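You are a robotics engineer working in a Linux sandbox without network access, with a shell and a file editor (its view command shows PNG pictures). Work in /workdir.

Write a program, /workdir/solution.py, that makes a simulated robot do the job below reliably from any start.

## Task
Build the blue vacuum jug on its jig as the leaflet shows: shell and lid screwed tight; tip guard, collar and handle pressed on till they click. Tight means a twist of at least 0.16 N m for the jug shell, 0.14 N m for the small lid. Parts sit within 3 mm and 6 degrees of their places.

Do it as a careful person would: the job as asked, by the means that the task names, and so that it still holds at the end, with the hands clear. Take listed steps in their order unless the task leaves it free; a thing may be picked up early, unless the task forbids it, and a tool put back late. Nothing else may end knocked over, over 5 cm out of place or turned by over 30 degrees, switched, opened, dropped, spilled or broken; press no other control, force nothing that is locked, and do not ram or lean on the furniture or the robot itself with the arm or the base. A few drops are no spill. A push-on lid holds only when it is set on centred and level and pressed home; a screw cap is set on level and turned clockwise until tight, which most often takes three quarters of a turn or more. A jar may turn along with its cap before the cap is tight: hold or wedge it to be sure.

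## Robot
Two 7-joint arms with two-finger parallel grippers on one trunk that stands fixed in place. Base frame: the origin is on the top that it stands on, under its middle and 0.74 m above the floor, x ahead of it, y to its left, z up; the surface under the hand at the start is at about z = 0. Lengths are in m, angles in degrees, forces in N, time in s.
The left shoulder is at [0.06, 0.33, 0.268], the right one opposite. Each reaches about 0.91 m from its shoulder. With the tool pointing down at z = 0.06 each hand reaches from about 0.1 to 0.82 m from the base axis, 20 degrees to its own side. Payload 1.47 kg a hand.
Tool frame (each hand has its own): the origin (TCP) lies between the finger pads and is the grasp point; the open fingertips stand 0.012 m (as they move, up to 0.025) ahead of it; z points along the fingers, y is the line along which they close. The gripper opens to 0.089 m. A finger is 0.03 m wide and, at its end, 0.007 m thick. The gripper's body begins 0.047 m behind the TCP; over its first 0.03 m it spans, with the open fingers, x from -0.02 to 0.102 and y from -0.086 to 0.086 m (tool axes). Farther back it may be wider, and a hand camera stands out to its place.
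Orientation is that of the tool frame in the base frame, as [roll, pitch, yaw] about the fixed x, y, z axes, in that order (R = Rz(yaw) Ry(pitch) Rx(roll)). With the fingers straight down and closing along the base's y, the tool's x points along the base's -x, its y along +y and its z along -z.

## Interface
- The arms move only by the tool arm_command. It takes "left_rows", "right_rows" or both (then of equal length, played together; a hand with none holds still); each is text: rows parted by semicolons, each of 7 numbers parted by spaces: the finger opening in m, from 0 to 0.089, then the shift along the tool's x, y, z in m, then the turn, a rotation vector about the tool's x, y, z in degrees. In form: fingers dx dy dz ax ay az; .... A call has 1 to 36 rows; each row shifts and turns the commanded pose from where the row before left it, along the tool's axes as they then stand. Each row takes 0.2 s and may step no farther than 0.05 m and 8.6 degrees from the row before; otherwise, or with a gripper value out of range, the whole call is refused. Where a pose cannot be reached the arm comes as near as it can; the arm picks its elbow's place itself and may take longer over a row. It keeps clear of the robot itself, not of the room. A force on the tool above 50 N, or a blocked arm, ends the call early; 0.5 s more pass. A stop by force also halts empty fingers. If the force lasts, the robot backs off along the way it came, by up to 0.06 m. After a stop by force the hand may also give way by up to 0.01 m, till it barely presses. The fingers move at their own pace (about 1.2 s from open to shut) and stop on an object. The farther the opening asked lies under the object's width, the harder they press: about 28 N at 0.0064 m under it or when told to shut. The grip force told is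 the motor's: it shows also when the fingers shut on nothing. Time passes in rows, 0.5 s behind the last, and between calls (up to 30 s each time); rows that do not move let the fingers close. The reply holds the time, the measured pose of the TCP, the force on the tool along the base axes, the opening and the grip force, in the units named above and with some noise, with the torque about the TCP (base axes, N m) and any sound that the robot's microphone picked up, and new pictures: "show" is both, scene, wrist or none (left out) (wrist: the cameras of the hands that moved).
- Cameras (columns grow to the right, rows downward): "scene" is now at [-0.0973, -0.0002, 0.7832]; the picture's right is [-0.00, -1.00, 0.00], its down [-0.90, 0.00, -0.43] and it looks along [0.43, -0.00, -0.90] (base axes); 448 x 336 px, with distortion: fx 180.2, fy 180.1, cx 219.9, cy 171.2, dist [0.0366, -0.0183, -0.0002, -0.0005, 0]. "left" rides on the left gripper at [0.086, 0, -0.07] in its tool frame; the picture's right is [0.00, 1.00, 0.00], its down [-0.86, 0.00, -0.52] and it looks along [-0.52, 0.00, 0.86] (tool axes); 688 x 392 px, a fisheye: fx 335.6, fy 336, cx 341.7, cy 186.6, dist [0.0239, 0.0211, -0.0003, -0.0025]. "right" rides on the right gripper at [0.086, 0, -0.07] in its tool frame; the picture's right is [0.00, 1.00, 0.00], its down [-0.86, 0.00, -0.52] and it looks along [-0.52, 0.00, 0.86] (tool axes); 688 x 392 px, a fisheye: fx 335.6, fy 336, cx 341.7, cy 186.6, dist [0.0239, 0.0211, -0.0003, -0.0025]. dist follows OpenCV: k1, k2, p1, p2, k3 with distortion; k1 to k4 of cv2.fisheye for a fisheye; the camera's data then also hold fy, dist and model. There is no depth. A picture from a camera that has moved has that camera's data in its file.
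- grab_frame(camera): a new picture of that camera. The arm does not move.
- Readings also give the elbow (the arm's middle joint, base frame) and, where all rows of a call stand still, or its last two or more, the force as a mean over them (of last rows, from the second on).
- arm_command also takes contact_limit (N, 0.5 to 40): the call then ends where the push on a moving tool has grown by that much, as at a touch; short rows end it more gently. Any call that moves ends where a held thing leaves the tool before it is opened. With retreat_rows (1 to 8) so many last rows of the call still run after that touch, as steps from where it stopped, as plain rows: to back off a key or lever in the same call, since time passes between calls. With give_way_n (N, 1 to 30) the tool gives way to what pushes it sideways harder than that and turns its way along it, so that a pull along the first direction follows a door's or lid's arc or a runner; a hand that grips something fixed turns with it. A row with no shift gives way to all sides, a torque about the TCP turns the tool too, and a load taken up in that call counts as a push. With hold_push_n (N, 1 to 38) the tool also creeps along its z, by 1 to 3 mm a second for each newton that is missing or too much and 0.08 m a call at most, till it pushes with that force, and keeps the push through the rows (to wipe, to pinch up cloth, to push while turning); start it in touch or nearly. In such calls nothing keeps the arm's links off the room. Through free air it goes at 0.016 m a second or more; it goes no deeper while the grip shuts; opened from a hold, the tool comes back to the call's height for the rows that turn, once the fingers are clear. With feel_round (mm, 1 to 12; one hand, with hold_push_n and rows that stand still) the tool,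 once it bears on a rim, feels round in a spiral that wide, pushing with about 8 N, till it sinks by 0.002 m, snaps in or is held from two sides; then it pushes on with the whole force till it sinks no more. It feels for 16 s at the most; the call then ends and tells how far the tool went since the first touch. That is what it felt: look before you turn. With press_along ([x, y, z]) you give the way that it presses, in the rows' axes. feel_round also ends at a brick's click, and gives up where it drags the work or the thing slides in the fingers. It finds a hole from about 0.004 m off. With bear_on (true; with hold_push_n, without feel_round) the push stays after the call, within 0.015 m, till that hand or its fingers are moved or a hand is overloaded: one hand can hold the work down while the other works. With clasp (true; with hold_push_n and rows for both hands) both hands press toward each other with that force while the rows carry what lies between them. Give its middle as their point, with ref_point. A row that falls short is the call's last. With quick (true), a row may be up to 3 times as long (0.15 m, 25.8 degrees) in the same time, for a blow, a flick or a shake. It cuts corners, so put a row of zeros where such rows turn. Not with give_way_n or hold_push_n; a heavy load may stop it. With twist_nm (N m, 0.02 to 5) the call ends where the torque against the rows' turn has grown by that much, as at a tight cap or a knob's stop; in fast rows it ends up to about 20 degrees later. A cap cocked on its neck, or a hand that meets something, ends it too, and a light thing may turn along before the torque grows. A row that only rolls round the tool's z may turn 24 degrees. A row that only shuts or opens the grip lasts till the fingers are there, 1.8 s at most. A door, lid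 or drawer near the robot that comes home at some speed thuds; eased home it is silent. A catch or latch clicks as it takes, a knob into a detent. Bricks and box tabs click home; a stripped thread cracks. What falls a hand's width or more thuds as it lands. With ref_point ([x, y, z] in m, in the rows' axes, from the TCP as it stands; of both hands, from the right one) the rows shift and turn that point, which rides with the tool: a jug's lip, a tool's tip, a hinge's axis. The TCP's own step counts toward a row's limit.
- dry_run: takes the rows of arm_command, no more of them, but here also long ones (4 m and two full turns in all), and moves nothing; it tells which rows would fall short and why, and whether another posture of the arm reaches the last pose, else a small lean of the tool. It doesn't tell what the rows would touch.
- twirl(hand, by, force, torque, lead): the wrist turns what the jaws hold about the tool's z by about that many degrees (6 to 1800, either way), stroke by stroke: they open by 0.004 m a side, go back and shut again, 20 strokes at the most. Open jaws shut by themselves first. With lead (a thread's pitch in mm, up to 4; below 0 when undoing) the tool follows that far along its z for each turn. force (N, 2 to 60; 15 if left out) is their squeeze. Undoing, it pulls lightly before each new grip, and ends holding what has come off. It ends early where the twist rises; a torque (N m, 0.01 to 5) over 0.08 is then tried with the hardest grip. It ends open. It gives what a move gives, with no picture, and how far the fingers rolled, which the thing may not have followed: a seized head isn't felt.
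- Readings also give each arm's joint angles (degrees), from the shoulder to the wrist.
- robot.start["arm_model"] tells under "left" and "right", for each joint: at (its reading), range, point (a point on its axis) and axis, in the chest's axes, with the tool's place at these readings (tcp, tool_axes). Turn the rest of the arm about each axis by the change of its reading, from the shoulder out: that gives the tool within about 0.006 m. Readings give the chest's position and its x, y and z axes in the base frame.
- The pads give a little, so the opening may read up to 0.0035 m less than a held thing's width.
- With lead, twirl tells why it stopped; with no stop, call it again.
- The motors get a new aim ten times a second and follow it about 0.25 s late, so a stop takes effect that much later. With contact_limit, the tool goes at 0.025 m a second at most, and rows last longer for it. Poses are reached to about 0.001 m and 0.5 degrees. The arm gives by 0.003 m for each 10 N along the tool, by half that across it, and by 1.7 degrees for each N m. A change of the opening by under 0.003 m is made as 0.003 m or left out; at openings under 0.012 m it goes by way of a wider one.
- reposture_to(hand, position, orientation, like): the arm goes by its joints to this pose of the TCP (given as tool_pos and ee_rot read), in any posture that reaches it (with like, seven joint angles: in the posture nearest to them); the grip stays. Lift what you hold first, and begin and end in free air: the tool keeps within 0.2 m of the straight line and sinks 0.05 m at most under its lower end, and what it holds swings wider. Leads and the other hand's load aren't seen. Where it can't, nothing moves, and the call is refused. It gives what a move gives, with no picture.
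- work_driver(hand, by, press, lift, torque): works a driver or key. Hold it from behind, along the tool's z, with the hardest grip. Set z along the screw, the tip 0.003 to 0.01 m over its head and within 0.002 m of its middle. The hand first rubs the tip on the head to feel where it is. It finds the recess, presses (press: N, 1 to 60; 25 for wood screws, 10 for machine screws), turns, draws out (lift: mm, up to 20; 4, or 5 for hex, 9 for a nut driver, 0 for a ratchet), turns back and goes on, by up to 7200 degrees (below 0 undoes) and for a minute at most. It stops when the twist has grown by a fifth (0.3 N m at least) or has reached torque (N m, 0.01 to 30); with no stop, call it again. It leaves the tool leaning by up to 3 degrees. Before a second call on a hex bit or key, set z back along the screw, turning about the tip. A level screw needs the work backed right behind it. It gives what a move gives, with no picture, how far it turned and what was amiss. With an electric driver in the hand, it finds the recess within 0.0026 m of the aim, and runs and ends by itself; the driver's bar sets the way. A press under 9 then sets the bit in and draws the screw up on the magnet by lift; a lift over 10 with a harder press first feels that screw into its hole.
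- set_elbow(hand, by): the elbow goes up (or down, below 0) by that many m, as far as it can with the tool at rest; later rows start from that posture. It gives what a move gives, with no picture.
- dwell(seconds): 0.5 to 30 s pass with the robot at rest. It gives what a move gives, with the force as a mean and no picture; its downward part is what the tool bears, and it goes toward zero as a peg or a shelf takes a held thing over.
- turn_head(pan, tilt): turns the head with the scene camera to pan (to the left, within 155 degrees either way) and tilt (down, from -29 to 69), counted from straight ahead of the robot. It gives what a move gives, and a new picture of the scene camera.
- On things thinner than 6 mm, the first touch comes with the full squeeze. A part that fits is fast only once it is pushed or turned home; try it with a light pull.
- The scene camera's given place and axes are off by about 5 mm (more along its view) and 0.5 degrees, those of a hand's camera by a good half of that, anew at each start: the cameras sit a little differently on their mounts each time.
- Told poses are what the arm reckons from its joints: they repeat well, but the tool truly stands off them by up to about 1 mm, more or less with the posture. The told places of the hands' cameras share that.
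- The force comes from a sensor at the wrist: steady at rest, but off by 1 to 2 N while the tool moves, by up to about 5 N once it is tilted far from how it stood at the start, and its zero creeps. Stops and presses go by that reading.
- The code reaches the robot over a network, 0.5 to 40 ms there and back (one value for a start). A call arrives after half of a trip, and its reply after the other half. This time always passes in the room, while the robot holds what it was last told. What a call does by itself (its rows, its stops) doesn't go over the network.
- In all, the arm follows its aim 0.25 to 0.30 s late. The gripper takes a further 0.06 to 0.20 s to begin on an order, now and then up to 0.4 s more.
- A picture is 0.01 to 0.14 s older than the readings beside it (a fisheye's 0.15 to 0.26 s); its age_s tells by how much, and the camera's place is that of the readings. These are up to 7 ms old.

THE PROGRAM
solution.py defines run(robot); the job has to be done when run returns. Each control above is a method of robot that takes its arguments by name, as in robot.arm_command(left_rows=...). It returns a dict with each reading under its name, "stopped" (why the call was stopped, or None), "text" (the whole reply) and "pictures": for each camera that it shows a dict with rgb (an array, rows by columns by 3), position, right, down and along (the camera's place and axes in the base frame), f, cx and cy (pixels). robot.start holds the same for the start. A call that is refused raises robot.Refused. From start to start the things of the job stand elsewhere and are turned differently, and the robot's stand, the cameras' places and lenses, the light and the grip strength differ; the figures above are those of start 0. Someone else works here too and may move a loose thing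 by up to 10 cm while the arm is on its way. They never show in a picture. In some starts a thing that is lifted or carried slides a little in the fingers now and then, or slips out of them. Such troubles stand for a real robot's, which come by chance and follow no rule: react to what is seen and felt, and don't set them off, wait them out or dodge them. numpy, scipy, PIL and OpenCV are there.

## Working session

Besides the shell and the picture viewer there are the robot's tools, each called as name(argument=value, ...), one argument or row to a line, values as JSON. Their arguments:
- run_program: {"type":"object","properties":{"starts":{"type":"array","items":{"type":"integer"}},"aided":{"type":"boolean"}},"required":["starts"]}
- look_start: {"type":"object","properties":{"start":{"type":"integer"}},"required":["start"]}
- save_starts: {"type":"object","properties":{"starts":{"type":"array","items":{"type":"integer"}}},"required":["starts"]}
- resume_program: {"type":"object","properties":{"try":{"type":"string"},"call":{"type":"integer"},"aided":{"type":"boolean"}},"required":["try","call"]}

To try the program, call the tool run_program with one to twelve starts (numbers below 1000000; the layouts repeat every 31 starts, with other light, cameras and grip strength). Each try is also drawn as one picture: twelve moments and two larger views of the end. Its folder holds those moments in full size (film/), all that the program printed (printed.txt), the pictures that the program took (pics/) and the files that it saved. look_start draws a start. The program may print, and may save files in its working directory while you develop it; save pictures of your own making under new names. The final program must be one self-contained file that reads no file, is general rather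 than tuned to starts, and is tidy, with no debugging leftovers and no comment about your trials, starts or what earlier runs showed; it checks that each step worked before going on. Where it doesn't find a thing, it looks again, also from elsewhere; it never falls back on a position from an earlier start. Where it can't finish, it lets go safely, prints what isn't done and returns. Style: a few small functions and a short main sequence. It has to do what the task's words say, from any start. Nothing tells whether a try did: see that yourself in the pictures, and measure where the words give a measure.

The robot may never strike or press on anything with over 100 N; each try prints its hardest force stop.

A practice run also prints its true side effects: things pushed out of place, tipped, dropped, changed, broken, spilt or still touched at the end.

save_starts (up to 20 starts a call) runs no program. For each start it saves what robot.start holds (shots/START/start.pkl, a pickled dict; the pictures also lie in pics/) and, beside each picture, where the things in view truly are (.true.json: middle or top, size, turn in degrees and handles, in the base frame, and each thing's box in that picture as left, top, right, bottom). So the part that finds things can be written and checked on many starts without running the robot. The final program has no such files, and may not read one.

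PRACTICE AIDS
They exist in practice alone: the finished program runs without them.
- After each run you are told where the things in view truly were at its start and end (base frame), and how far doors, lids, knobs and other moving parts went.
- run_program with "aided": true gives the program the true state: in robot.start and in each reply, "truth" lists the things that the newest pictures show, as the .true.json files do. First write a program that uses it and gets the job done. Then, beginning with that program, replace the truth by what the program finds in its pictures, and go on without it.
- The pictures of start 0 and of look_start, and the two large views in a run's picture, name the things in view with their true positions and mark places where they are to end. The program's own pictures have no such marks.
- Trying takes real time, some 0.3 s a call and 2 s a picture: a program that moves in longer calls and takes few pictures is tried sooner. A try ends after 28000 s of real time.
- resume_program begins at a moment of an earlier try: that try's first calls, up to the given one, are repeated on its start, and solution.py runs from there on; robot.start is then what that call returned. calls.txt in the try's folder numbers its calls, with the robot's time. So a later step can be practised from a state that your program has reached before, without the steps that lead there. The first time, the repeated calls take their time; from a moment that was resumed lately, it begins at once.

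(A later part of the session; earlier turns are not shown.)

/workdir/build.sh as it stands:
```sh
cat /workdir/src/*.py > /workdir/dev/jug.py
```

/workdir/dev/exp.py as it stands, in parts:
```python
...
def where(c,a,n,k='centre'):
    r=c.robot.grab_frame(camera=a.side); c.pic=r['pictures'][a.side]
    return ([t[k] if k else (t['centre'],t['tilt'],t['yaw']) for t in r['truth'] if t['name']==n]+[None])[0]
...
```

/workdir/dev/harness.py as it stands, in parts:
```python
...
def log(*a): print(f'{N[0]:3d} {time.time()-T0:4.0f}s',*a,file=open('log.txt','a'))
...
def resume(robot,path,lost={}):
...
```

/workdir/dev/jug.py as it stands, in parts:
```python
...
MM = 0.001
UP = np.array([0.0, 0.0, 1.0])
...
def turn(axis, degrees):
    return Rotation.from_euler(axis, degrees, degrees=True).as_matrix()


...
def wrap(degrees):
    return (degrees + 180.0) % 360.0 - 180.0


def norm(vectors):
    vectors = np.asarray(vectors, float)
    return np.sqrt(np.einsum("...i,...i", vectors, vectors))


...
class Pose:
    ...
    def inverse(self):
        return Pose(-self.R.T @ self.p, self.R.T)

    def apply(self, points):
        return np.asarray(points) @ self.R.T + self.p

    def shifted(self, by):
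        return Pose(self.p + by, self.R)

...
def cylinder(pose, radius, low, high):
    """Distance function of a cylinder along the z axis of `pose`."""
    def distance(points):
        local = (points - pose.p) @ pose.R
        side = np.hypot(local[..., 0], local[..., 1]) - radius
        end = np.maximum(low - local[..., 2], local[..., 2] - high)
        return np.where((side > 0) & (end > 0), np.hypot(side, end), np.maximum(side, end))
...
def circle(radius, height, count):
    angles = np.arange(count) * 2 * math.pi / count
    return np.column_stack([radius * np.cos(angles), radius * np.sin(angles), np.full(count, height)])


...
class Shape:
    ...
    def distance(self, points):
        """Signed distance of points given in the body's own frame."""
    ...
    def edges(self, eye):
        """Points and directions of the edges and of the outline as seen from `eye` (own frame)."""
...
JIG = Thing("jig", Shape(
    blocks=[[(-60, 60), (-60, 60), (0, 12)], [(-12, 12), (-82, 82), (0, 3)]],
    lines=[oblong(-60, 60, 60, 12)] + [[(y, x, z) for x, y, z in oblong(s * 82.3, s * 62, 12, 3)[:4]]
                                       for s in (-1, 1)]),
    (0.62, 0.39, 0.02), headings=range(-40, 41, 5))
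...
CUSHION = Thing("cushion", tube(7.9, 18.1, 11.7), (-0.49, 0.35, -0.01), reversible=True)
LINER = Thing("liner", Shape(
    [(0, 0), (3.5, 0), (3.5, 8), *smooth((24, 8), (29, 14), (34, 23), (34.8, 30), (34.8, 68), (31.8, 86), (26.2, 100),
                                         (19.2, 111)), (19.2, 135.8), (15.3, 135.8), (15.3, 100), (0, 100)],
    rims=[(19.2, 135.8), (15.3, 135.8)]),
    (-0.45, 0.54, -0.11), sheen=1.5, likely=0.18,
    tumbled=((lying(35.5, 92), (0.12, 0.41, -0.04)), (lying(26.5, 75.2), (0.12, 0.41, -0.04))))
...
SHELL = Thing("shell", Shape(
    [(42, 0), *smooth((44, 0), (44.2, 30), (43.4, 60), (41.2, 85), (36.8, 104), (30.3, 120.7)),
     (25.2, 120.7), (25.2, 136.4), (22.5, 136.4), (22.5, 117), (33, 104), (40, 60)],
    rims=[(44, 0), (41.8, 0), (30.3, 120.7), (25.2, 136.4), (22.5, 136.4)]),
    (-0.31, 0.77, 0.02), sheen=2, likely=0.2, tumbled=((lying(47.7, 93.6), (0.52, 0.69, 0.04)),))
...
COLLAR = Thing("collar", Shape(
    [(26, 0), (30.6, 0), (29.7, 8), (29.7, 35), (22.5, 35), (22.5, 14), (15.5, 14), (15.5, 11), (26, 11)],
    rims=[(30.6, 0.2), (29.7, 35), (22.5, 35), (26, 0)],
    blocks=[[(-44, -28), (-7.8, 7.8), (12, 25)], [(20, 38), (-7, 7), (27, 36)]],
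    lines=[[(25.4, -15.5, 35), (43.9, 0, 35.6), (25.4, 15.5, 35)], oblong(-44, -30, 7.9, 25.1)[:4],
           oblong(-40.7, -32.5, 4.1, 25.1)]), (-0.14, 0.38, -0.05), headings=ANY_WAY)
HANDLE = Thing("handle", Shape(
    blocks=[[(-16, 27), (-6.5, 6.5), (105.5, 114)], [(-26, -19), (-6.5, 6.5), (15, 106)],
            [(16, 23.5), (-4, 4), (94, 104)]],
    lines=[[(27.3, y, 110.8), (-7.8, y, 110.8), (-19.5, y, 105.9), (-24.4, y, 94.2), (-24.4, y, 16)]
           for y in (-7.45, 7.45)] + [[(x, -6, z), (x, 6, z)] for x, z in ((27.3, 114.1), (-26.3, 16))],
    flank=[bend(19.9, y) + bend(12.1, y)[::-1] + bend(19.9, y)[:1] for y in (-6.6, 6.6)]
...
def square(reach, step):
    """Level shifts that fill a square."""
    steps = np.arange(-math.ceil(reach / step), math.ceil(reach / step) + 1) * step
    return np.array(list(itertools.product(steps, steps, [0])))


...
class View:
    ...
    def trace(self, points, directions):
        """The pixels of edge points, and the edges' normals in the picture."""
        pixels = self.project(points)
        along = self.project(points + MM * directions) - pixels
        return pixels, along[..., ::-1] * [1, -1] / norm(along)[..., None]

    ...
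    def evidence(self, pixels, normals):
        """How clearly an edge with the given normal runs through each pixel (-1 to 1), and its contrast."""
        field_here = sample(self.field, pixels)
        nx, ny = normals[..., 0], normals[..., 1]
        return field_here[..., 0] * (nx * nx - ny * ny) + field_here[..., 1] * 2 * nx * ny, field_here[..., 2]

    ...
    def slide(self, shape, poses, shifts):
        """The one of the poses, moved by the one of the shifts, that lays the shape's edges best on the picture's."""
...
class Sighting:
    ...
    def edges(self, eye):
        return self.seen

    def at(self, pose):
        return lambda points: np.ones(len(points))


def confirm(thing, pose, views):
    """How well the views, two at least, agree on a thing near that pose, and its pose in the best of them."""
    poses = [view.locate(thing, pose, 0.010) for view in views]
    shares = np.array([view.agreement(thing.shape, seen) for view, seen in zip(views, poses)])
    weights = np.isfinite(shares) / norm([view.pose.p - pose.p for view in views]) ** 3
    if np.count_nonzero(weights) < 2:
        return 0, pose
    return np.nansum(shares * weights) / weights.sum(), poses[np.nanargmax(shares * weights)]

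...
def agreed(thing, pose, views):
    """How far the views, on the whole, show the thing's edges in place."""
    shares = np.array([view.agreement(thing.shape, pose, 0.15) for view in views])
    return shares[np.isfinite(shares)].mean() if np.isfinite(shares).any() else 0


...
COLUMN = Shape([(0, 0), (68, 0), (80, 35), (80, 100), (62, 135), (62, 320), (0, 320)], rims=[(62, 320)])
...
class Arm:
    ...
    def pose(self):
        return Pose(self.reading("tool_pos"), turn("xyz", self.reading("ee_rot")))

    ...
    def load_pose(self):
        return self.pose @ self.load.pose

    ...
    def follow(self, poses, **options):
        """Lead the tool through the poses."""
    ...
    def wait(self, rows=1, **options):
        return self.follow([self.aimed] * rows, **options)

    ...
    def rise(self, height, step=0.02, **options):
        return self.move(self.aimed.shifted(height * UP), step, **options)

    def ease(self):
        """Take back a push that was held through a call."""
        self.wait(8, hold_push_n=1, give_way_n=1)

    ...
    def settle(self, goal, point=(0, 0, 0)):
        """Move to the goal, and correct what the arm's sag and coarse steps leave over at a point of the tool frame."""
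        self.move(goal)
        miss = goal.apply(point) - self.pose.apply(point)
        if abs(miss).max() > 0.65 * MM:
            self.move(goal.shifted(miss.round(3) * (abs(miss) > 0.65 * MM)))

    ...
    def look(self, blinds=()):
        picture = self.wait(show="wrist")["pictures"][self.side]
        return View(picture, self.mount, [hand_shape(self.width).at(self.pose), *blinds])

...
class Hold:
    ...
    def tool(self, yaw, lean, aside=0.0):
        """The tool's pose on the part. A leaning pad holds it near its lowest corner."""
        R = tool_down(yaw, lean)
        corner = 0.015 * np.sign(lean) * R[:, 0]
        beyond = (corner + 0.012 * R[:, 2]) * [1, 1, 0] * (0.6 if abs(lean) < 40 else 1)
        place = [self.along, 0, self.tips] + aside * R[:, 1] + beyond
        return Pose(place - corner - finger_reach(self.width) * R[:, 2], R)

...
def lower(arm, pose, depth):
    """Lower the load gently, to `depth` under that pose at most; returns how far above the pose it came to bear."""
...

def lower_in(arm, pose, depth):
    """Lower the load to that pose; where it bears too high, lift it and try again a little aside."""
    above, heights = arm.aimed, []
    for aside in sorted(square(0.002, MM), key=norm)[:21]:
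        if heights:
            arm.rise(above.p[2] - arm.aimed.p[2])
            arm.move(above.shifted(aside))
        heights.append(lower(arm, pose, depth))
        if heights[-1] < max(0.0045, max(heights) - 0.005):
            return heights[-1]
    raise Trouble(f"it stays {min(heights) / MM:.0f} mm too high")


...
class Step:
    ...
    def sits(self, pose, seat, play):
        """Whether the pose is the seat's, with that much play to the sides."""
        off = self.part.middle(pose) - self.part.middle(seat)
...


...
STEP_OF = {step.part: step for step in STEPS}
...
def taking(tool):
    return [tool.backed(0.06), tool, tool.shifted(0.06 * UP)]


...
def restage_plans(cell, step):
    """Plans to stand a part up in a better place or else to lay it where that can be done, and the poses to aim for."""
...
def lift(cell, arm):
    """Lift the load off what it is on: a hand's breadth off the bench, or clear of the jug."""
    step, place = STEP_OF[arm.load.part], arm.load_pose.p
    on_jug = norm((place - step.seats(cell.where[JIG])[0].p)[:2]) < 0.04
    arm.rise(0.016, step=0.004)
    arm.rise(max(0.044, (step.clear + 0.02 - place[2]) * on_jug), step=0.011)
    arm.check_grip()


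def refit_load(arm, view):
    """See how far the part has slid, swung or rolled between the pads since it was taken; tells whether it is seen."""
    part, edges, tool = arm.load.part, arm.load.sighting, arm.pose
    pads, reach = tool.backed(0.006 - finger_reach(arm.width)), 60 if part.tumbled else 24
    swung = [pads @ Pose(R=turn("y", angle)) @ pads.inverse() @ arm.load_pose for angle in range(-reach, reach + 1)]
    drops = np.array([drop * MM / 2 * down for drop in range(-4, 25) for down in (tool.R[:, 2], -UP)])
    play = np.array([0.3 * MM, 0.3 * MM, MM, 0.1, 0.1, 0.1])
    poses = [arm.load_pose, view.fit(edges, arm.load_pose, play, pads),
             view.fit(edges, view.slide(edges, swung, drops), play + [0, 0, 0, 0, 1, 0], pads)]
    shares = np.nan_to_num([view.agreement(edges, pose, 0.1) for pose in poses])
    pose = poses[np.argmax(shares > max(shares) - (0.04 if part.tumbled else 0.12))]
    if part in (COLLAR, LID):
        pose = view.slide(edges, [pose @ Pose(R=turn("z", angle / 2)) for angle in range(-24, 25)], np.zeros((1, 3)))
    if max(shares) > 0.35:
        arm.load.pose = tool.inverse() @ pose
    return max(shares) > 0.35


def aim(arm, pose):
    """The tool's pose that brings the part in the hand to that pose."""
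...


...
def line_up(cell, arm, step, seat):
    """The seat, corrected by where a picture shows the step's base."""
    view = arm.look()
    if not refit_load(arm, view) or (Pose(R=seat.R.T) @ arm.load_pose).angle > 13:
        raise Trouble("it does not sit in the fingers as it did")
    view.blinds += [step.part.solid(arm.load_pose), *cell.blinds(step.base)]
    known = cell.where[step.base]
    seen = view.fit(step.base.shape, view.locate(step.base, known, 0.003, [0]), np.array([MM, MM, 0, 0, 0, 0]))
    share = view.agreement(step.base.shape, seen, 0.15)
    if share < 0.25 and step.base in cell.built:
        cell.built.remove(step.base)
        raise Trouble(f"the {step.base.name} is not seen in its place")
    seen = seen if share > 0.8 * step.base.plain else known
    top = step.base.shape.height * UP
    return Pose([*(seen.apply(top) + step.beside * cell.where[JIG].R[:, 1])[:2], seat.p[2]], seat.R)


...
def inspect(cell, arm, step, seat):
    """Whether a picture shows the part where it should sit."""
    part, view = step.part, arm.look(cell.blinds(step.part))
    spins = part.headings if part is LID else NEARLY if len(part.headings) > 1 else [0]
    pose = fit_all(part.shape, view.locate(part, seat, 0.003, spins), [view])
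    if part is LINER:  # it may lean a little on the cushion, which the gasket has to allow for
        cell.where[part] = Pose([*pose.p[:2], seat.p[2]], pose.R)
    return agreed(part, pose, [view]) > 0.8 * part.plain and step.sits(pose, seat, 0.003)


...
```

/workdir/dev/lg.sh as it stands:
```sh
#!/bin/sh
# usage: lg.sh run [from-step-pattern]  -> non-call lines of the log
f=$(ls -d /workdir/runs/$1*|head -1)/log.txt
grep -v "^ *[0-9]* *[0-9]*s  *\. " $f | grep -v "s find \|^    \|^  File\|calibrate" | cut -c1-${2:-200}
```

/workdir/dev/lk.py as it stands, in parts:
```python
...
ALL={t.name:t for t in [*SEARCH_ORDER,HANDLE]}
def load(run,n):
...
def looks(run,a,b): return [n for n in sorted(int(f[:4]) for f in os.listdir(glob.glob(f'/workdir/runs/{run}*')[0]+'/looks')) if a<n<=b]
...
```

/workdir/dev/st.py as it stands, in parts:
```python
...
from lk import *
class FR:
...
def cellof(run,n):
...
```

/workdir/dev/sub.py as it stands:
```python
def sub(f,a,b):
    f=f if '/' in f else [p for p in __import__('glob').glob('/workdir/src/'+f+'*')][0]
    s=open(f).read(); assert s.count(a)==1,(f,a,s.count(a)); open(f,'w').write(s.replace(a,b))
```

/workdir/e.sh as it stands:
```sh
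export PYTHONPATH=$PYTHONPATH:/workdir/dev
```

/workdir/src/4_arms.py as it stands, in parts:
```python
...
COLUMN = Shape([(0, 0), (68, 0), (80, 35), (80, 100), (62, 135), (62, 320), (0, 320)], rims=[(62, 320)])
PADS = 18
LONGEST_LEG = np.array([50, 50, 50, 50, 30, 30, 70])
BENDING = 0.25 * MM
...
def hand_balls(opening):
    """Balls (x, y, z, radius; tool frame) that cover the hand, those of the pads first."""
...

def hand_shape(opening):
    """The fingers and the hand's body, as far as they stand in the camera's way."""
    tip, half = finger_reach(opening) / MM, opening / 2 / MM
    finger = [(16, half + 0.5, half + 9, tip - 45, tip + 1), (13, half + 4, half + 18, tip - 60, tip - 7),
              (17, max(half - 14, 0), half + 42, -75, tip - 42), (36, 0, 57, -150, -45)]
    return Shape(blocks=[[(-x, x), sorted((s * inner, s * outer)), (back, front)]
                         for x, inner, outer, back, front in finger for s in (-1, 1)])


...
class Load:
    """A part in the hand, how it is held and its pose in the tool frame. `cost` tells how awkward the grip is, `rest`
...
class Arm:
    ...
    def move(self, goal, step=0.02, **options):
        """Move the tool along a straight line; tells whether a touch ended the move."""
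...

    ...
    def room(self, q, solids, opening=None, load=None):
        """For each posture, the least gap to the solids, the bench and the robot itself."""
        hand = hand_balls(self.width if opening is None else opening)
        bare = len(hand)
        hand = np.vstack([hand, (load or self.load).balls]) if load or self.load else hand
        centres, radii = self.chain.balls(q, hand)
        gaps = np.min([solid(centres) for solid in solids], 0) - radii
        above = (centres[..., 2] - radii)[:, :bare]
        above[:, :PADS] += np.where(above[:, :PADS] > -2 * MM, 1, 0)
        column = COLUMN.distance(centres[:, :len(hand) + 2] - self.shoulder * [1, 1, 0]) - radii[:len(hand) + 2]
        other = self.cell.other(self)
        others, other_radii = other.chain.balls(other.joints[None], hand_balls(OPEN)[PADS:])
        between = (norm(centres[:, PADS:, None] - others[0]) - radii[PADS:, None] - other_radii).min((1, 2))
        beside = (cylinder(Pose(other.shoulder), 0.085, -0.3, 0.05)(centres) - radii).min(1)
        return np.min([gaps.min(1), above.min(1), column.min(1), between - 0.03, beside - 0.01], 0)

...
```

resume_program(
  try="069_start300",
  call=440,
  aided=true,
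)

```text
start 300: the program ran to its end; ended at 1265 s after 467 calls; force stops 0; side effects: asm handle is still touched; picture: runs/071_start300/film.png
truly, at the start (base frame, m): small base cap middle [0.252, 0.292, 0.01], turned 51.0 degrees; rubber cushion middle [0.431, 0.109, 0.006], turned -125.0 degrees; glass liner middle [0.405, 0.38, 0.072], turned -90.0 degrees; neck gasket middle [0.239, 0.398, 0.006], turned 20.0 degrees; trim ring middle [0.091, -0.187, 0.002], turned -130.0 degrees; short strainer middle [0.255, -0.007, 0.021], turned -92.0 degrees; tip guard middle [0.35, 0.249, 0.006], turned -159.0 degrees; jug shell middle [0.439, 0.576, 0.043], turned 76.0 degrees; spout collar middle [0.372, -0.27, 0.018], turned -164.0 degrees; jug handle middle [0.415, -0.151, 0.064], turned 90.0 degrees; small lid middle [0.14, 0.106, 0.016], turned -95.0 degrees; leaflet middle [0.584, 0.11, 0.133], turned -90.0 degrees
truly, at the end (base frame, m): small base cap middle [0.28, 0.11, 0.022], turned -154.0 degrees; glass liner middle [0.279, 0.109, 0.094], turned -154.0 degrees; neck gasket middle [0.28, 0.11, 0.159], turned 16.0 degrees; trim ring middle [0.28, 0.11, 0.146], turned -129.0 degrees; short strainer middle [0.255, -0.007, 0.021], turned -92.0 degrees; jug shell middle [0.28, 0.11, 0.092], turned 151.0 degrees; spout collar middle [0.28, 0.111, 0.167], turned -89.0 degrees; jug handle middle [0.417, -0.149, 0.075], turned 90.0 degrees; small lid middle [0.14, 0.106, 0.016], turned -95.0 degrees; leaflet middle [0.584, 0.11, 0.133], turned -90.0 degrees
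handle: next 2
handle: it stays 5 mm too high
handle: it stays 5 mm too high
handle: it stays 7 mm too high
handle: it stays 5 mm too high
EXC SystemError('dev abort')
```

```bash
cd /workdir; . ./e.sh; sh dev/lg.sh 071_start300 140 | awk '/ lower /{if(!r)printf "%s ",$4; next} /RESULT/{r=1} /PRINT/{r=0} {print}' | sed -E 's/ +/ /g' | head -50
```

```text
430 1s === STEP handle
430 2s take handle left lean 0 rest 0 0 cost 0.0 [ 53. 25. 0. 90. -0. 65. -37.]
434 9s close_look handle [0.11, 0.98] [ 414.4 -152.1 0. ] t0.0 y89.9 | err [-0.6 -1.1 0.5] truth t0 y90.0
439 14s close_look handle [0.94, 0.95] [ 414.2 -151.9 0. ] t0.0 y89.9 | err [-0.8 -0.9 0.5] truth t0 y90.0
451 38s refit handle [0.26, 0.39, 0.43] moved [-0.1 0.3 -0. ] [-0. -0. 0.] | err [-0. 0.1 0.7] truth t1 y-90.0
451 39s line_up [0.98] [279.8 166.6 68. ] t0.0 y-90.3 shift [-0.2 -1.6 0. ]
9.1 9.6 11.2 0.4 467 84s RESULT A search [ 9.1 9.6 11.2 0.4] [0. 0.001 0. ]
470 96s RESULT [0. 0.] 0.6 -> 0.6 [-0.1 1. ] [0. 0.] 
473 108s RESULT [-1. 0.] 0.6 -> 0.6 [-0.5 1.1] [0. 0.] 
485 145s RESULT [ 0. -1.] 9.8 -> 8.0 [ 0.5 -0.4] [-0.3 0.2] 
488 154s RESULT [0. 1.] 1.3 -> 1.3 [-0.4 1.7] [0. 0.] 
499 189s RESULT [1. 0.] 7.9 -> 7.2 [1.4 0.6] [-0.6 0.1] 
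512 231s RESULT [-1. -1.] 5.5 -> 1.4 [-0.9 -0.1] [-0.1 0.2] 
515 241s RESULT [-1. 1.] 0.6 -> 0.6 [-1. 1.4] [0. 0.] 
518 253s RESULT [ 1. -1.] 2.0 -> 2.0 [0.9 0.1] [0. 0.] 
521 261s RESULT [1. 1.] 2.0 -> 2.0 [0.5 1.9] [0. 0.] 
524 268s RESULT [-2. 0.] 2.1 -> 2.1 [-2.3 0.9] [0. 0.] 
527 281s RESULT [ 0. -2.] 1.6 -> 1.6 [-0.4 -0.5] [0. 0.] 
530 292s RESULT [0. 2.] -0.7 -> -0.7 [-0.3 3.1] [0. 0.] 
533 300s RESULT [2. 0.] 2.3 -> 2.3 [1.3 1.1] [0. 0.] 
535 305s refit handle [0.22, 0.17, 0.63] moved [-17.6 0.3 -1.8] [ -0. -18.4 0. ] | err [ 0.2 -2.1 -1.1] truth t19 y-90.0
535 305s PRINT handle: next 2
543 326s refit handle [0.63, 0.85, 0.65] moved [ 0.1 -0.3 0.4] [ 0. 0. -0.] | err [-1.4 0.4 -2.3] truth t0 y90.0
7.8 7.9 7.7 4.9 7.6 7.4 5.1 7.4 6.1 7.4 7.3 4.8 7.1 7.2 7.2 7.0 5.0 7.0 5.6 6.9 6.7 627 442s PRINT handle: it stays 5 mm too high
632 450s refit handle [0.55, 0.58, 0.83] moved [-1.7 0.1 0.2] [-0. -2. 0.] | err [-1.1 0. -4. ] truth t2 y90.0
5.0 4.9 6.0 4.8 5.5 5.0 5.1 6.2 4.7 6.2 6.2 6.0 5.9 5.2 4.8 5.7 5.6 5.0 5.6 5.5 5.6 718 566s PRINT handle: it stays 5 mm too high
723 574s refit handle [0.39, 0.55, 0.89] moved [-2.1 0.1 -2.3] [-0. -2.4 0. ] | err [-0.6 0.4 -2.5] truth t3 y90.0
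7.5 7.0 7.5 7.0 7.5 7.4 7.1 7.5 7.6 7.5 7.5 7.0 7.8 7.8 7.6 7.2 6.8 7.6 7.6 7.9 7.7 807 685s PRINT handle: it stays 7 mm too high
812 694s refit handle [0.53, 0.68, 0.89] moved [-1. -0.2 1.5] [ 0. -1.2 -0. ] | err [-0.8 -0. -4.3] truth t1 y90.0
5.5 5.6 5.2 5.5 6.4 5.6 5.8 5.4 6.2 6.4 5.9 5.6 6.4 6.4 6.4 6.0 5.8 5.5 6.4 6.5 6.3 896 810s PRINT handle: it stays 5 mm too high
896 810s Traceback (most recent call last):
jug.Trouble: it stays 5 mm too high

During handling of the above exception, another exception occurred:

Traceback (most recent call last):
SystemError: dev abort

896 810s END
```

```bash
cd /workdir; . ./e.sh
cat > solution.py <<'E'
import sys; sys.path.insert(0,'/workdir/dev')
import harness
from harness import *
import jug
LIMIT[0]=30
def B(arm): arm.wait(10,hold_push_n=5,give_way_n=1); arm.ease()
def C(arm):
    c=arm.aimed; arm.follow([c.shifted(a) for a in [*circle(MM,0,6),*circle(MM,0,6),np.zeros(3)]],hold_push_n=2.5); arm.ease()
def D(arm):
    c=arm.aimed; arm.follow([c.shifted(a) for a in [*circle(MM,0,6),*circle(MM,0,6),np.zeros(3)]],hold_push_n=3,give_way_n=2); arm.ease()
def test(arm,step,seat):
    c=arm.cell; seat=Pose([.2796,.1677,seat.p[2]],seat.R)
    for off in [(1,0),(0,-1),(-1,1),(1,1),(-1,-1),(1,-1),(0,1.5),(-1.5,0)]:
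      for var in (B,C,D):
        arm.rise(seat.p[2]+0.026-arm.load_pose.p[2],step=0.006); jug.refit_load(arm,arm.look()); t0=TRUTH['jug handle']['tilt']
        arm.settle(aim(arm,seat.shifted([off[0]*MM,off[1]*MM,0.018])),arm.load.pose.p)
        h=jug.lower(arm,seat,MM); p0=arm.pose.p
        if h>0.0045:
            var(arm); h1=arm.load_pose.p[2]-seat.p[2]; p1=arm.pose.p; h2=jug.lower(arm,seat,MM); arm.look(); T=TRUTH['jug handle']
            log('RESULT',var.__name__,off,round(h*1000,1),round(h1*1000,1),round(h2*1000,1),((p1-p0)*1000).round(1)[:2],'tilt',t0,T['tilt'],'z',T['centre'][2],'yaw',TRUTH['spout collar']['yaw'],c.heard)
        else: log('RESULT',var.__name__,off,round(h*1000,1),'direct')
        if 'snap' in c.heard: raise SystemError('snap')
    raise SystemError('done')
STEP_OF[HANDLE].actions=(test,)
def run(robot): harness.resume(robot,'/workdir/runs/069_start300/state_430.pkl')
E
cat > /tmp/d11.py <<'E'
from st import *
D=pickle.load(open('/tmp/D.pkl','rb'))
for d in sorted(D,key=lambda d:(d[0],abs(d[1]),d[2])):
    if d[7] and d[6][:-12].min()>-0.02 and d[6][-12:-5].min()>0.02 and (d[0] in (0,20,35,-20)): print(d[0],d[1],d[2],'r',round(d[3]+d[4],3),d[5].round()[[1,3,5]],round(d[6][:-12].min()*1000),d[6][:-12].argmin(),end=' | ')
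E
python /tmp/d11.py
```

```text
-20 -135 0.14 r 0.124 [-61. 174.  85.] 3 32 | -20 135 0.14 r 0.119 [-63. 174.  87.] -3 32 | -20 -135 0.14 r 0.126 [-61. 174.  85.] 3 32 | 20 0 0.14 r 0.088 [-68. 176.  93.] -8 30 | 20 0 0.14 r 0.088 [-68. 176.  93.] -8 30 | 20 0 0.14 r 0.086 [-71. 176.  95.] -15 30 | 20 0 0.14 r 0.094 [-68. 176.  93.] -8 30 | 20 45 0.14 r 0.116 [-63. 174.  87.] 17 0 | 20 -45 0.14 r 0.117 [-63. 174.  87.] 17 9 | 35 0 0.08 r 0.098 [-30. 172.  73.] -13 0 | 35 0 0.08 r 0.098 [-30. 172.  73.] -13 0 | 35 0 0.08 r 0.095 [-30. 172.  73.] -13 0 | 35 0 0.08 r 0.098 [-30. 172.  73.] -13 0 | 35 0 0.08 r 0.098 [-30. 172.  73.] -13 0 | 35 0 0.14 r 0.087 [-45. 169.  91.] -11 0 | 35 -45 0.02 r 0.118 [-12. 173.  52.] 11 10 | 35 45 0.08 r 0.13 [-26. 170.  70.] 19 0 | 35 -45 0.08 r 0.13 [-26. 170.  70.] 19 9 | 35 -45 0.14 r 0.119 [-41. 167.  87.] 18 9 | 35 -45 0.14 r 0.11 [-43. 168.  88.] 11 9 | 35 90 0.14 r 0.144 [-53. 174.  86.] 25 20 | 35 -90 0.14 r 0.144 [-53. 174.  86.] 25 26 | 
```

resume_program(
  try="069_start300",
  call=440,
  aided=true,
)

```text
start 300: the program ran to its end; ended at 1009 s after 200 calls; force stops 0; side effects: asm handle is still touched; picture: runs/072_start300/film.png
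truly, at the start (base frame, m): small base cap middle [0.252, 0.292, 0.01], turned 51.0 degrees; rubber cushion middle [0.431, 0.109, 0.006], turned -125.0 degrees; glass liner middle [0.405, 0.38, 0.072], turned -90.0 degrees; neck gasket middle [0.239, 0.398, 0.006], turned 20.0 degrees; trim ring middle [0.091, -0.187, 0.002], turned -130.0 degrees; short strainer middle [0.255, -0.007, 0.021], turned -92.0 degrees; tip guard middle [0.35, 0.249, 0.006], turned -159.0 degrees; jug shell middle [0.439, 0.576, 0.043], turned 76.0 degrees; spout collar middle [0.372, -0.27, 0.018], turned -164.0 degrees; jug handle middle [0.415, -0.151, 0.064], turned 90.0 degrees; small lid middle [0.14, 0.106, 0.016], turned -95.0 degrees; leaflet middle [0.584, 0.11, 0.133], turned -90.0 degrees
truly, at the end (base frame, m): small base cap middle [0.28, 0.11, 0.022], turned -153.0 degrees; glass liner middle [0.279, 0.11, 0.094], turned -153.0 degrees; neck gasket middle [0.28, 0.11, 0.159], turned 18.0 degrees; trim ring middle [0.28, 0.11, 0.146], turned -128.0 degrees; short strainer middle [0.255, -0.007, 0.021], turned -92.0 degrees; jug shell middle [0.28, 0.11, 0.092], turned 152.0 degrees; spout collar middle [0.28, 0.111, 0.167], turned -88.0 degrees; jug handle middle [0.278, 0.168, 0.133], turned -90.0 degrees; small lid middle [0.14, 0.106, 0.016], turned -95.0 degrees; leaflet middle [0.584, 0.11, 0.133], turned -90.0 degrees
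EXC SystemError('done')
```

```bash
cd /workdir; grep "RESULT" runs/072_start300/log.txt | sed -E 's/ +/ /g' | cut -d' ' -f4-
```

```text
B (1, 0) 11.2 10.0 1.7 [-0.9 0.5] tilt 2 0 z 0.133 yaw -89.0 
C (1, 0) 11.2 2.1 2.1 [-0.9 0.2] tilt 0 0 z 0.133 yaw -89.0 
D (1, 0) 2.4 direct
B (0, -1) 9.9 2.2 2.2 [-0.7 0.5] tilt 0 0 z 0.133 yaw -89.0 
C (0, -1) 1.6 direct
D (0, -1) 1.7 direct
B (-1, 1) 10.9 10.9 10.9 [-0.5 0.2] tilt 0 0 z 0.142 yaw -88.0 
C (-1, 1) 10.9 2.1 1.6 [-0.1 0. ] tilt 0 0 z 0.133 yaw -88.0 
D (-1, 1) 1.5 direct
B (1, 1) 10.9 10.9 10.8 [-0.8 0. ] tilt 0 0 z 0.142 yaw -87.0 
C (1, 1) 10.9 10.9 10.9 [-0.5 0.6] tilt 0 0 z 0.142 yaw -87.0 
D (1, 1) 11.0 11.0 10.9 [-0.5 0. ] tilt 0 0 z 0.142 yaw -87.0 
B (-1, -1) 10.7 10.8 10.8 [-0.8 0.6] tilt 0 0 z 0.142 yaw -87.0 
C (-1, -1) 10.6 1.5 1.5 [-0.2 0.2] tilt 0 0 z 0.133 yaw -87.0 
D (-1, -1) 1.1 direct
B (1, -1) 10.7 9.8 1.4 [-1. 0.7] tilt 0 1 z 0.133 yaw -88.0 
C (1, -1) 1.5 direct
D (1, -1) 1.6 direct
B (0, 1.5) 10.9 11.0 11.0 [-0.7 0.5] tilt 0 0 z 0.142 yaw -89.0 
C (0, 1.5) 10.8 10.8 10.7 [-0.9 0. ] tilt 0 0 z 0.142 yaw -89.0 
D (0, 1.5) 11.1 11.3 11.6 [0.1 0. ] tilt 0 0 z 0.142 yaw -89.0 
B (-1.5, 0) 1.5 direct
C (-1.5, 0) 1.6 direct
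D (-1.5, 0) 1.7 direct
```

```bash
cd /workdir; . ./e.sh
cat > /tmp/d12.py <<'E'
from lk import *
NM={'collar':'spout collar','lid':'small lid'}
rows=[]
for run in sorted(glob.glob('/workdir/runs/0[56]*')):
    run=os.path.basename(run)
    if not os.path.isdir(f'/workdir/runs/{run}/looks'): continue
    for n in looks(run,0,3000):
        try: L=pickle.load(open(f'/workdir/runs/{run}/looks/{n:04d}.pkl','rb'))
        except Exception as e: break
        if L['load'] and L['load'][0] in NM and L['by']=='line_up' and NM[L['load'][0]] in L['truth'] and len(L['load'])>2: rows.append((run,n))
pickle.dump(rows,open('/tmp/yawrows.pkl','wb')); print(len(rows))
E
python /tmp/d12.py; cat > /tmp/d13.py <<'E'
from lk import *
NM={'collar':'spout collar','lid':'small lid'}
def curve(V,sg,pose,angles):
    pts,d=sg.seen
    keep=(abs((d*pts)[:,:2].sum(1))>0.3*norm(pts[:,:2]))
    out=[]
    for a in angles:
        p=pose@Pose(R=turn('z',a)); px,nr=V.trace(p.apply(pts[keep]),d[keep]@p.R.T); out.append(V.evidence(px,nr)[0].mean() if keep.any() else 0)
    return np.array(out),keep.sum()
for run,n in pickle.load(open('/tmp/yawrows.pkl','rb')):
    V=load(run,n); nm,lp,sg=V.L['load']; th=ALL[nm]
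    class A: pass
    a=A(); a.pose=V.tool; a.width=V.L['width']; a.load=Load(th,None,lp,sighting=sg); a.load_pose=V.tool@lp
    jug.COLLAR,jug.LID=None,None
    refit_load(a,V); pose=V.tool@a.load.pose
    ang=np.arange(-24,25)/2; c,k=curve(V,sg,pose,ang); true=wrap(V.L['truth'][NM[nm]]['yaw']-pose.yaw)
    old=wrap(V.slide(sg,[pose@Pose(R=turn('z',x)) for x in ang],np.zeros((1,3))).yaw-pose.yaw)
    if abs(true)>1.6 or abs(ang[c.argmax()])>1.4 or abs(old)>1.4 or c.max()<0.5: print(run,n,nm,'n',k,'true',round(true,1),'old',round(old,1),'new',ang[c.argmax()],round(c.max(),2),'zero',round(c[24],2))
E
python /tmp/d13.py
```

```text
60
058_start126 557 lid n 32 true 1.9 old 1.5 new 1.5 0.77 zero 0.59
058_start130 551 lid n 33 true 6.1 old 6.0 new 5.5 0.6 zero 0.2
062_start181 560 lid n 33 true 0.2 old 0.0 new -1.5 0.7 zero 0.67
062_start183 447 collar n 12 true 4.5 old 3.0 new 3.0 0.74 zero 0.12
062_start183 547 lid n 32 true -4.4 old -4.5 new -5.0 0.7 zero 0.26
064_start220 932 collar n 13 true 1.7 old 0.0 new 0.0 0.82 zero 0.82
069_start301 506 collar n 9 true -1.7 old -0.5 new -0.5 0.67 zero 0.63
069_start305 562 lid n 16 true -0.1 old 1.5 new -0.5 0.59 zero 0.54
069_start306 379 collar n 13 true 0.0 old 0.0 new 0.0 0.41 zero 0.41
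069_start308 449 collar n 20 true -2.5 old -3.5 new -3.5 0.58 zero 0.18
069_start310 467 collar n 10 true -0.2 old -7.5 new 0.0 0.28 zero 0.28
```

```bash
cd /workdir; . ./e.sh; cat > /tmp/d11.py <<'E'
from st import *
D=pickle.load(open('/tmp/D.pkl','rb')); base=np.array([.06,.33,0])
D=[d for d in D if d[5][3]<177]
print(len(D))
def bpose(d):
    u=(d[8].p-base)*[1,1,0]; return d[8].shifted(u/norm(u)*d[4])
for w in (0.015,0.05,0.07,0.089):
  for R,nm in ((None,'col'),(0.06,'cyl')):
    f=COLUMN.at(Pose(base)) if R is None else cylinder(Pose(base),R,-1,0.4)
    g=np.array([gap(hand_balls(w),bpose(d),[f]) for d in D]); print(w,nm,np.percentile(g,[0,10,50,90,100]).round(3))
f=cylinder(Pose(base),0.06,-1,0.4)
import collections
T=collections.defaultdict(list)
for d in D: T[(d[0],abs(d[1]))].append(round(1000*gap(hand_balls(0.089),bpose(d),[f])))
for k in sorted(T): print(k,T[k],end='; ')
E
python /tmp/d11.py
```

```text
112
0.015 col [-0.017 -0.007  0.013  0.026  0.061]
0.015 cyl [-0.007  0.001  0.025  0.039  0.071]
0.05 col [-0.01  -0.004  0.005  0.017  0.061]
0.05 cyl [-0.007  0.005  0.019  0.027  0.071]
0.07 col [-0.01  -0.004  0.006  0.013  0.061]
0.07 cyl [-0.007  0.007  0.015  0.027  0.071]
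0.089 col [-0.016 -0.006  0.005  0.017  0.061]
0.089 cyl [-0.007  0.003  0.014  0.033  0.071]
(np.int64(-50), 90) [2, 9, 0, 10, 8, 2, 3]; (np.int64(-50), 135) [14, 16, 14, 16, 16, 15, 12]; (np.int64(-50), 180) [25, 9, 10, 10, 25, 23, 11]; (np.int64(-35), 90) [7, 4, 5, 4]; (np.int64(-35), 135) [12, 12]; (np.int64(-35), 180) [7, 30, 7, 27, -5, 1, 9, -7]; (np.int64(-20), 135) [9, 5, 11]; (np.int64(-20), 180) [7, 1, 1]; (np.int64(20), 0) [-2, -2, -4, 4]; (np.int64(20), 45) [13, 14]; (np.int64(35), 0) [33, 33, 24, 21, 21, 31, 33, 33]; (np.int64(35), 45) [25, 15, 7, 25, 14]; (np.int64(35), 90) [4, 4]; (np.int64(50), 0) [37, 37, 20]; (np.int64(50), 45) [11, 14, 12, 7, 25, 13, 23, 13, 15, 21]; (np.int64(50), 90) [5, 9, 9, 19, 5, 15]; (np.int64(50), 135) [71, 67]; (np.int64(70), 0) [27, 27, 37, 23, 37, 37, 37, 26, 23, 35]; (np.int64(70), 45) [27, 16, 8, 12, 24, 8, 16, 15]; (np.int64(70), 90) [12, 18, 14, 14, 10, 7, 18, 6]; (np.int64(70), 135) [16, 15, 17]; 
```

```bash
cd /workdir; . ./e.sh; cat > /tmp/d11.py <<'E'
from st import *
from scipy.optimize import least_squares
D=pickle.load(open('/tmp/D.pkl','rb')); base=np.array([.06,.33,0])
D=[d for d in D if d[5][3]<177 and not (d[0]==50 and abs(d[1])==135)]
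def bpose(d):
    u=(d[8].p-base)*[1,1,0]; return d[8].shifted(u/norm(u)*(d[4]-0.003))
Ps=[bpose(d) for d in D]
def balls(x): return np.array([(0,s*x[0],x[1],x[2]) for s in(-1,1)]+[(0,s*x[3],x[4],x[5]) for s in(-1,1)]+[(x[6],0,x[7],x[8])])
def res(x):
    f=cylinder(Pose(base),0.06,-1,0.4)
    return np.array([gap(balls(x),p,[f]) for p in Ps])
best=None; rng=np.random.default_rng(0)
for k in range(12):
    x0=np.array([.04,0,.02,.05,-.05,.03,.08,-.08,.03])+rng.normal(0,.012,9)
    r=least_squares(res,x0,loss='soft_l1',f_scale=.003,diff_step=1e-3,x_scale=.01)
    if best is None or r.cost<best.cost: best=r
print(best.x.round(4)); e=res(best.x); print(np.percentile(e,[0,5,25,50,75,95,100]).round(4))
for d,v in zip(D,e):
    if abs(v)>0.005: print(d[0],d[1],d[2],round(d[3],3),d[4],d[5].round()[[1,3,5]],round(v*1000))
E
python /tmp/d11.py
```

```text
[ 0.0336 -0.0002  0.0348  0.1379 -0.0087 -0.0521  0.0411 -0.0927  0.07  ]
[-0.0188 -0.009  -0.0025 -0.0003  0.0035  0.0107  0.0266]
-50 180 0.08 0.098 0.006 [ -8. 160.  77.] 12
-20 -135 0.14 0.119 0.005 [-61. 174.  85.] -14
70 -45 0.08 0.119 0.01 [ 14. 148.  87.] 10
-35 180 0.14 0.133 0.007 [-30. 160.  85.] 27
70 0 0.08 0.091 0.009 [ 14. 149.  87.] 8
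70 0 0.14 0.077 0.007 [ -0. 152.  98.] -7
35 0 0.08 0.091 0.007 [-30. 172.  73.] 6
-20 135 0.14 0.112 0.007 [-63. 174.  87.] -19
70 0 0.08 0.091 0.009 [ 14. 149.  87.] 8
50 0 0.08 0.098 0.004 [ -8. 161.  77.] 10
50 -45 0.14 0.105 0.005 [-22. 160.  91.] -8
50 -45 0.08 0.119 0.01 [ -8. 161.  76.] 10
50 0 0.08 0.098 0.004 [ -8. 161.  77.] 10
35 0 0.08 0.091 0.007 [-30. 172.  73.] 6
70 -45 0.14 0.105 0.004 [  1. 151.  98.] -9
-35 180 0.14 0.133 0.004 [-30. 160.  85.] 24
70 0 0.08 0.091 0.009 [ 14. 149.  87.] 8
-50 180 0.08 0.098 0.006 [ -8. 160.  77.] 12
50 45 0.08 0.119 0.008 [ -8. 161.  76.] 8
70 0 0.08 0.091 0.009 [ 14. 149.  87.] 8
35 45 0.08 0.126 0.004 [-26. 170.  70.] 11
70 0 0.14 0.077 0.006 [ -0. 152.  98.] -8
35 0 0.02 0.077 0.007 [-16. 177.  54.] -7
-35 180 0.02 0.098 0.007 [-11. 173.  54.] -8
-20 180 0.14 0.14 0.006 [-48. 168.  80.] 6
35 0 0.02 0.077 0.007 [-16. 177.  54.] -7
70 0 0.08 0.091 0.007 [ 14. 149.  87.] 6
35 -45 0.14 0.105 0.005 [-43. 168.  88.] -8
-50 180 0.08 0.098 0.004 [ -8. 160.  77.] 10
35 0 0.08 0.091 0.007 [-30. 172.  73.] 6
70 -45 0.08 0.119 0.007 [ 14. 148.  87.] 7
70 -45 0.02 0.105 0.004 [ 26. 148.  76.] -9
20 0 0.14 0.077 0.009 [-71. 176.  95.] -5
50 0 0.02 0.077 0.005 [  4. 165.  62.] -9
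50 90 0.02 0.147 0.008 [  1. 169.  58.] 8
-35 180 0.14 0.112 0.007 [-35. 163.  87.] 5
35 0 0.08 0.091 0.007 [-30. 172.  73.] 6
35 -45 0.08 0.126 0.004 [-26. 170.  70.] 11
-20 -135 0.14 0.119 0.007 [-61. 174.  85.] -12
50 45 0.08 0.119 0.006 [ -8. 161.  76.] 6
-35 180 0.08 0.098 0.005 [-28. 171.  72.] -10
```

```bash
cd /workdir; . ./e.sh; cat > /tmp/e2.py <<'E'
from sub import sub
sub('3','''        return lambda points: np.ones(len(points))

''','''        return lambda points: np.ones(len(points))

    def turned(self, view, pose):
        """The pose, turned about its own axis if the edges that do not run round that axis clearly call for it."""
        outward = abs(self.seen.prod(0)[:, :2].sum(1)) > 0.3 * norm(self.seen[0, :, :2])
        points, directions = self.seen[:, outward]
        poses = [pose @ Pose(R=turn("z", angle / 2)) for angle in range(-24, 25)]
        scores = [view.evidence(*view.trace(each.apply(points), directions @ each.R.T))[0].sum() for each in poses]
        return poses[np.argmax(scores)] if max(scores) - scores[24] > 0.15 * max(len(points), 10) else pose

''')
sub('7','''        pose = view.slide(edges, [pose @ Pose(R=turn("z", angle / 2)) for angle in range(-24, 25)], np.zeros((1, 3)))
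''','''        pose = edges.turned(view, pose)
''')
sub('4','''PADS = 18
''','''GIRTH = np.array([(0, -0.034, 0, 0.018), (0, 0.034, 0, 0.018)])  # the robot keeps these balls off its columns too
PADS = 18
''')
sub('4','''        centres, radii = self.chain.balls(q, hand)
''','''        centres, radii = self.chain.balls(q, np.vstack([GIRTH, hand]))
        column = COLUMN.distance(centres[:, :len(hand) + 4] - self.shoulder * [1, 1, 0]) - radii[:len(hand) + 4]
        centres, radii = centres[:, 2:], radii[2:]
''')
sub('4','''        column = COLUMN.distance(centres[:, :len(hand) + 2] - self.shoulder * [1, 1, 0]) - radii[:len(hand) + 2]
''','')
sub('4','''def hand_shape(opening):
''','''def lifted(tool, height):
    """The tool raised by that much. Near an arm's column, which bulges, it is drawn outward too."""
    away = (tool.p - [0.06, math.copysign(0.33, tool.p[1]), 0]) * [1, 1, 0]
    return tool.shifted(height * (UP + away / norm(away) * np.clip((0.15 - norm(away)) / 0.09, 0, 0.5)))


def hand_shape(opening):
''')
sub('6','tool, tool.shifted(0.06 * UP)]','tool, lifted(tool, 0.06)]')
sub('7','''    arm.rise(0.016, step=0.004)
    arm.rise(max(0.044, (step.clear + 0.02 - place[2]) * on_jug), step=0.011)
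''','''    arm.move(lifted(arm.aimed, 0.016), step=0.004)
    arm.move(lifted(arm.aimed, max(0.044, (step.clear + 0.02 - place[2]) * on_jug)), step=0.011)
''')
sub('6','''def lower_in(arm, pose, depth):
    """Lower the load to that pose; where it bears too high, lift it and try again a little aside."""
    above, heights = arm.aimed, []
    for aside in sorted(square(0.002, MM), key=norm)[:21]:
''','''def rub_in(arm, pose, depth):
    """A peg has too little play to drop in by itself, so it is led round in small circles under a light push."""
    height = lower(arm, pose, depth)
    if height < 0.003:
        return height
    arm.follow([arm.aimed.shifted(aside) for aside in [*np.tile(circle(MM, 0, 6), (2, 1)), 0]], hold_push_n=2.5)
    arm.ease()
    return lower(arm, pose, depth)


def lower_in(arm, pose, depth):
    """Lower the load to that pose; where it bears too high, lift it and try again a little aside."""
    above, heights = arm.aimed, []
    attempt, spacing = (rub_in, 2 * MM) if arm.load.part is HANDLE else (lower, MM)
    for aside in sorted(square(2 * spacing, spacing), key=norm)[:21]:
''')
sub('6','heights.append(lower(arm, pose, depth))','heights.append(attempt(arm, pose, depth))')
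sub('7','''    top = step.base.shape.height * UP
    return Pose([*(seen.apply(top) + step.beside * cell.where[JIG].R[:, 1])[:2], seat.p[2]], seat.R)
''','''    R = cell.where[COLLAR].R if step.part is HANDLE else seat.R
    return Pose([*(seen.apply(step.base.shape.height * UP) - step.beside * R[:, 0])[:2], seat.p[2]], R)
''')
sub('7','''    if part is LINER:  # it may lean a little on the cushion, which the gasket has to allow for
        cell.where[part] = Pose([*pose.p[:2], seat.p[2]], pose.R)
    return agreed(part, pose, [view]) > 0.8 * part.plain and step.sits(pose, seat, 0.003)
''','''    seen = agreed(part, pose, [view]) > 0.8 * part.plain
    if seen and part is LINER:  # it may lean a little on the cushion, which the gasket has to allow for
        cell.where[part] = Pose([*pose.p[:2], seat.p[2]], pose.R)
    if seen and part is COLLAR:  # the handle has to follow its socket
        cell.where[part] = Pose(seat.p, turn("z", pose.yaw))
    return seen and step.sits(pose, seat, 0.004)
''')
E
python /tmp/e2.py; sh build.sh; cat > /tmp/d14.py <<'E'
from st import *
import time
c=cellof('069_start225',90) if os.path.exists('/workdir/runs/069_start225/state_90.pkl') else cellof('069_start225',int(re.findall(r'\d+',glob.glob('/workdir/runs/069_start225/state_*')[0])[-1]))
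c.where[SHELL]=Pose([.22,.19,0])
f,sp=restage_plans(c,STEP_OF[CUSHION]); pose=c.where[CUSHION]
for a,l,q in f: t=pose@l.pose.inverse(); print(a.side,round(180-t.tilt),round(t.yaw),t.p,q.round())
E
sed -i '1i import re' /tmp/d14.py; python /tmp/d14.py; grep -h "inspect" runs/06[2-9]*/log.txt | sed -E 's/ +/ /g' | grep False | cut -d' ' -f3- | cut -c1-130
```

```text
left 35 0 [0.1663 0.3018 0.0316] [  6. -17.   0. 163.   4.  70.   4.]
inspect collar False [0.65] [ 3.5 -0. 0. ] t0.8 y-0.3 | err [-0.4 -1.9 0. ] truth t0 y-90.0
inspect collar False [0.67] [ 3.2 -1.2 -0.7] t0.5 y-0.6 | err [ 0. -1.4 -0.7] truth t0 y-90.0
inspect handle False [0.68] [ 6.8 -2. 2. ] t1.4 y0.5 | err [-0.1 -3.5 2.4] truth t0 y-90.0
inspect tip guard False [0.94] [-0.8 1.5 -3.1] t3.6 y0.1 | err [-2.2 1.2 -3.1] truth t0 y23.0
inspect liner False [0.83] [ 2.9 -1. -1.3] t0.2 y0.1 | err [-1.5 -1. -1.4] truth t0 y42.0
inspect liner False [0.33] [ 2.5 -5.4 1.9] t1.1 y-0.0 | err [ 8.1 30.3 2.8] truth t5 y12.0
inspect liner False [0.28] [ 2.1 -3.1 -0.1] t0.3 y0.0 | err [-10.6 -29.3 0.8] truth t5 y108.0
inspect tip guard False [0.81] [-0. 1.4 -3.2] t1.7 y0.0 | err [-1.1 -1.2 -3.1] truth t0 y34.0
inspect liner False [0.75] [1.2 0.7 0.7] t1.4 y-0.0 | err [-1.5 1.5 0.5] truth t0 y-44.0
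inspect gasket False [0.03] [ 5. -4.4 -0.1] t0.6 y-0.0 | err [-15.2 5. 123.9] truth t22 y-142.0
inspect handle False [0.76] [ 0.4 -0.6 -3.6] t0.0 y0.5 | err [ 0.7 -1.4 -3.1] truth t0 y-89.0
inspect tip guard False [0.91] [ 2.2 0.9 -2.5] t6.2 y-0.2 | err [-0.2 1.9 -2.5] truth t0 y45.0
inspect trim ring False [0.85] [ 2.2 -1.8 -3.2] t0.7 y-0.0 | err [-2.1 -0.7 -3.1] truth t0 y-169.0
inspect collar False [0.7] [-0.5 1.1 -1. ] t0.7 y8.3 | err [ 0.4 0.1 -1. ] truth t0 y-82.0
```

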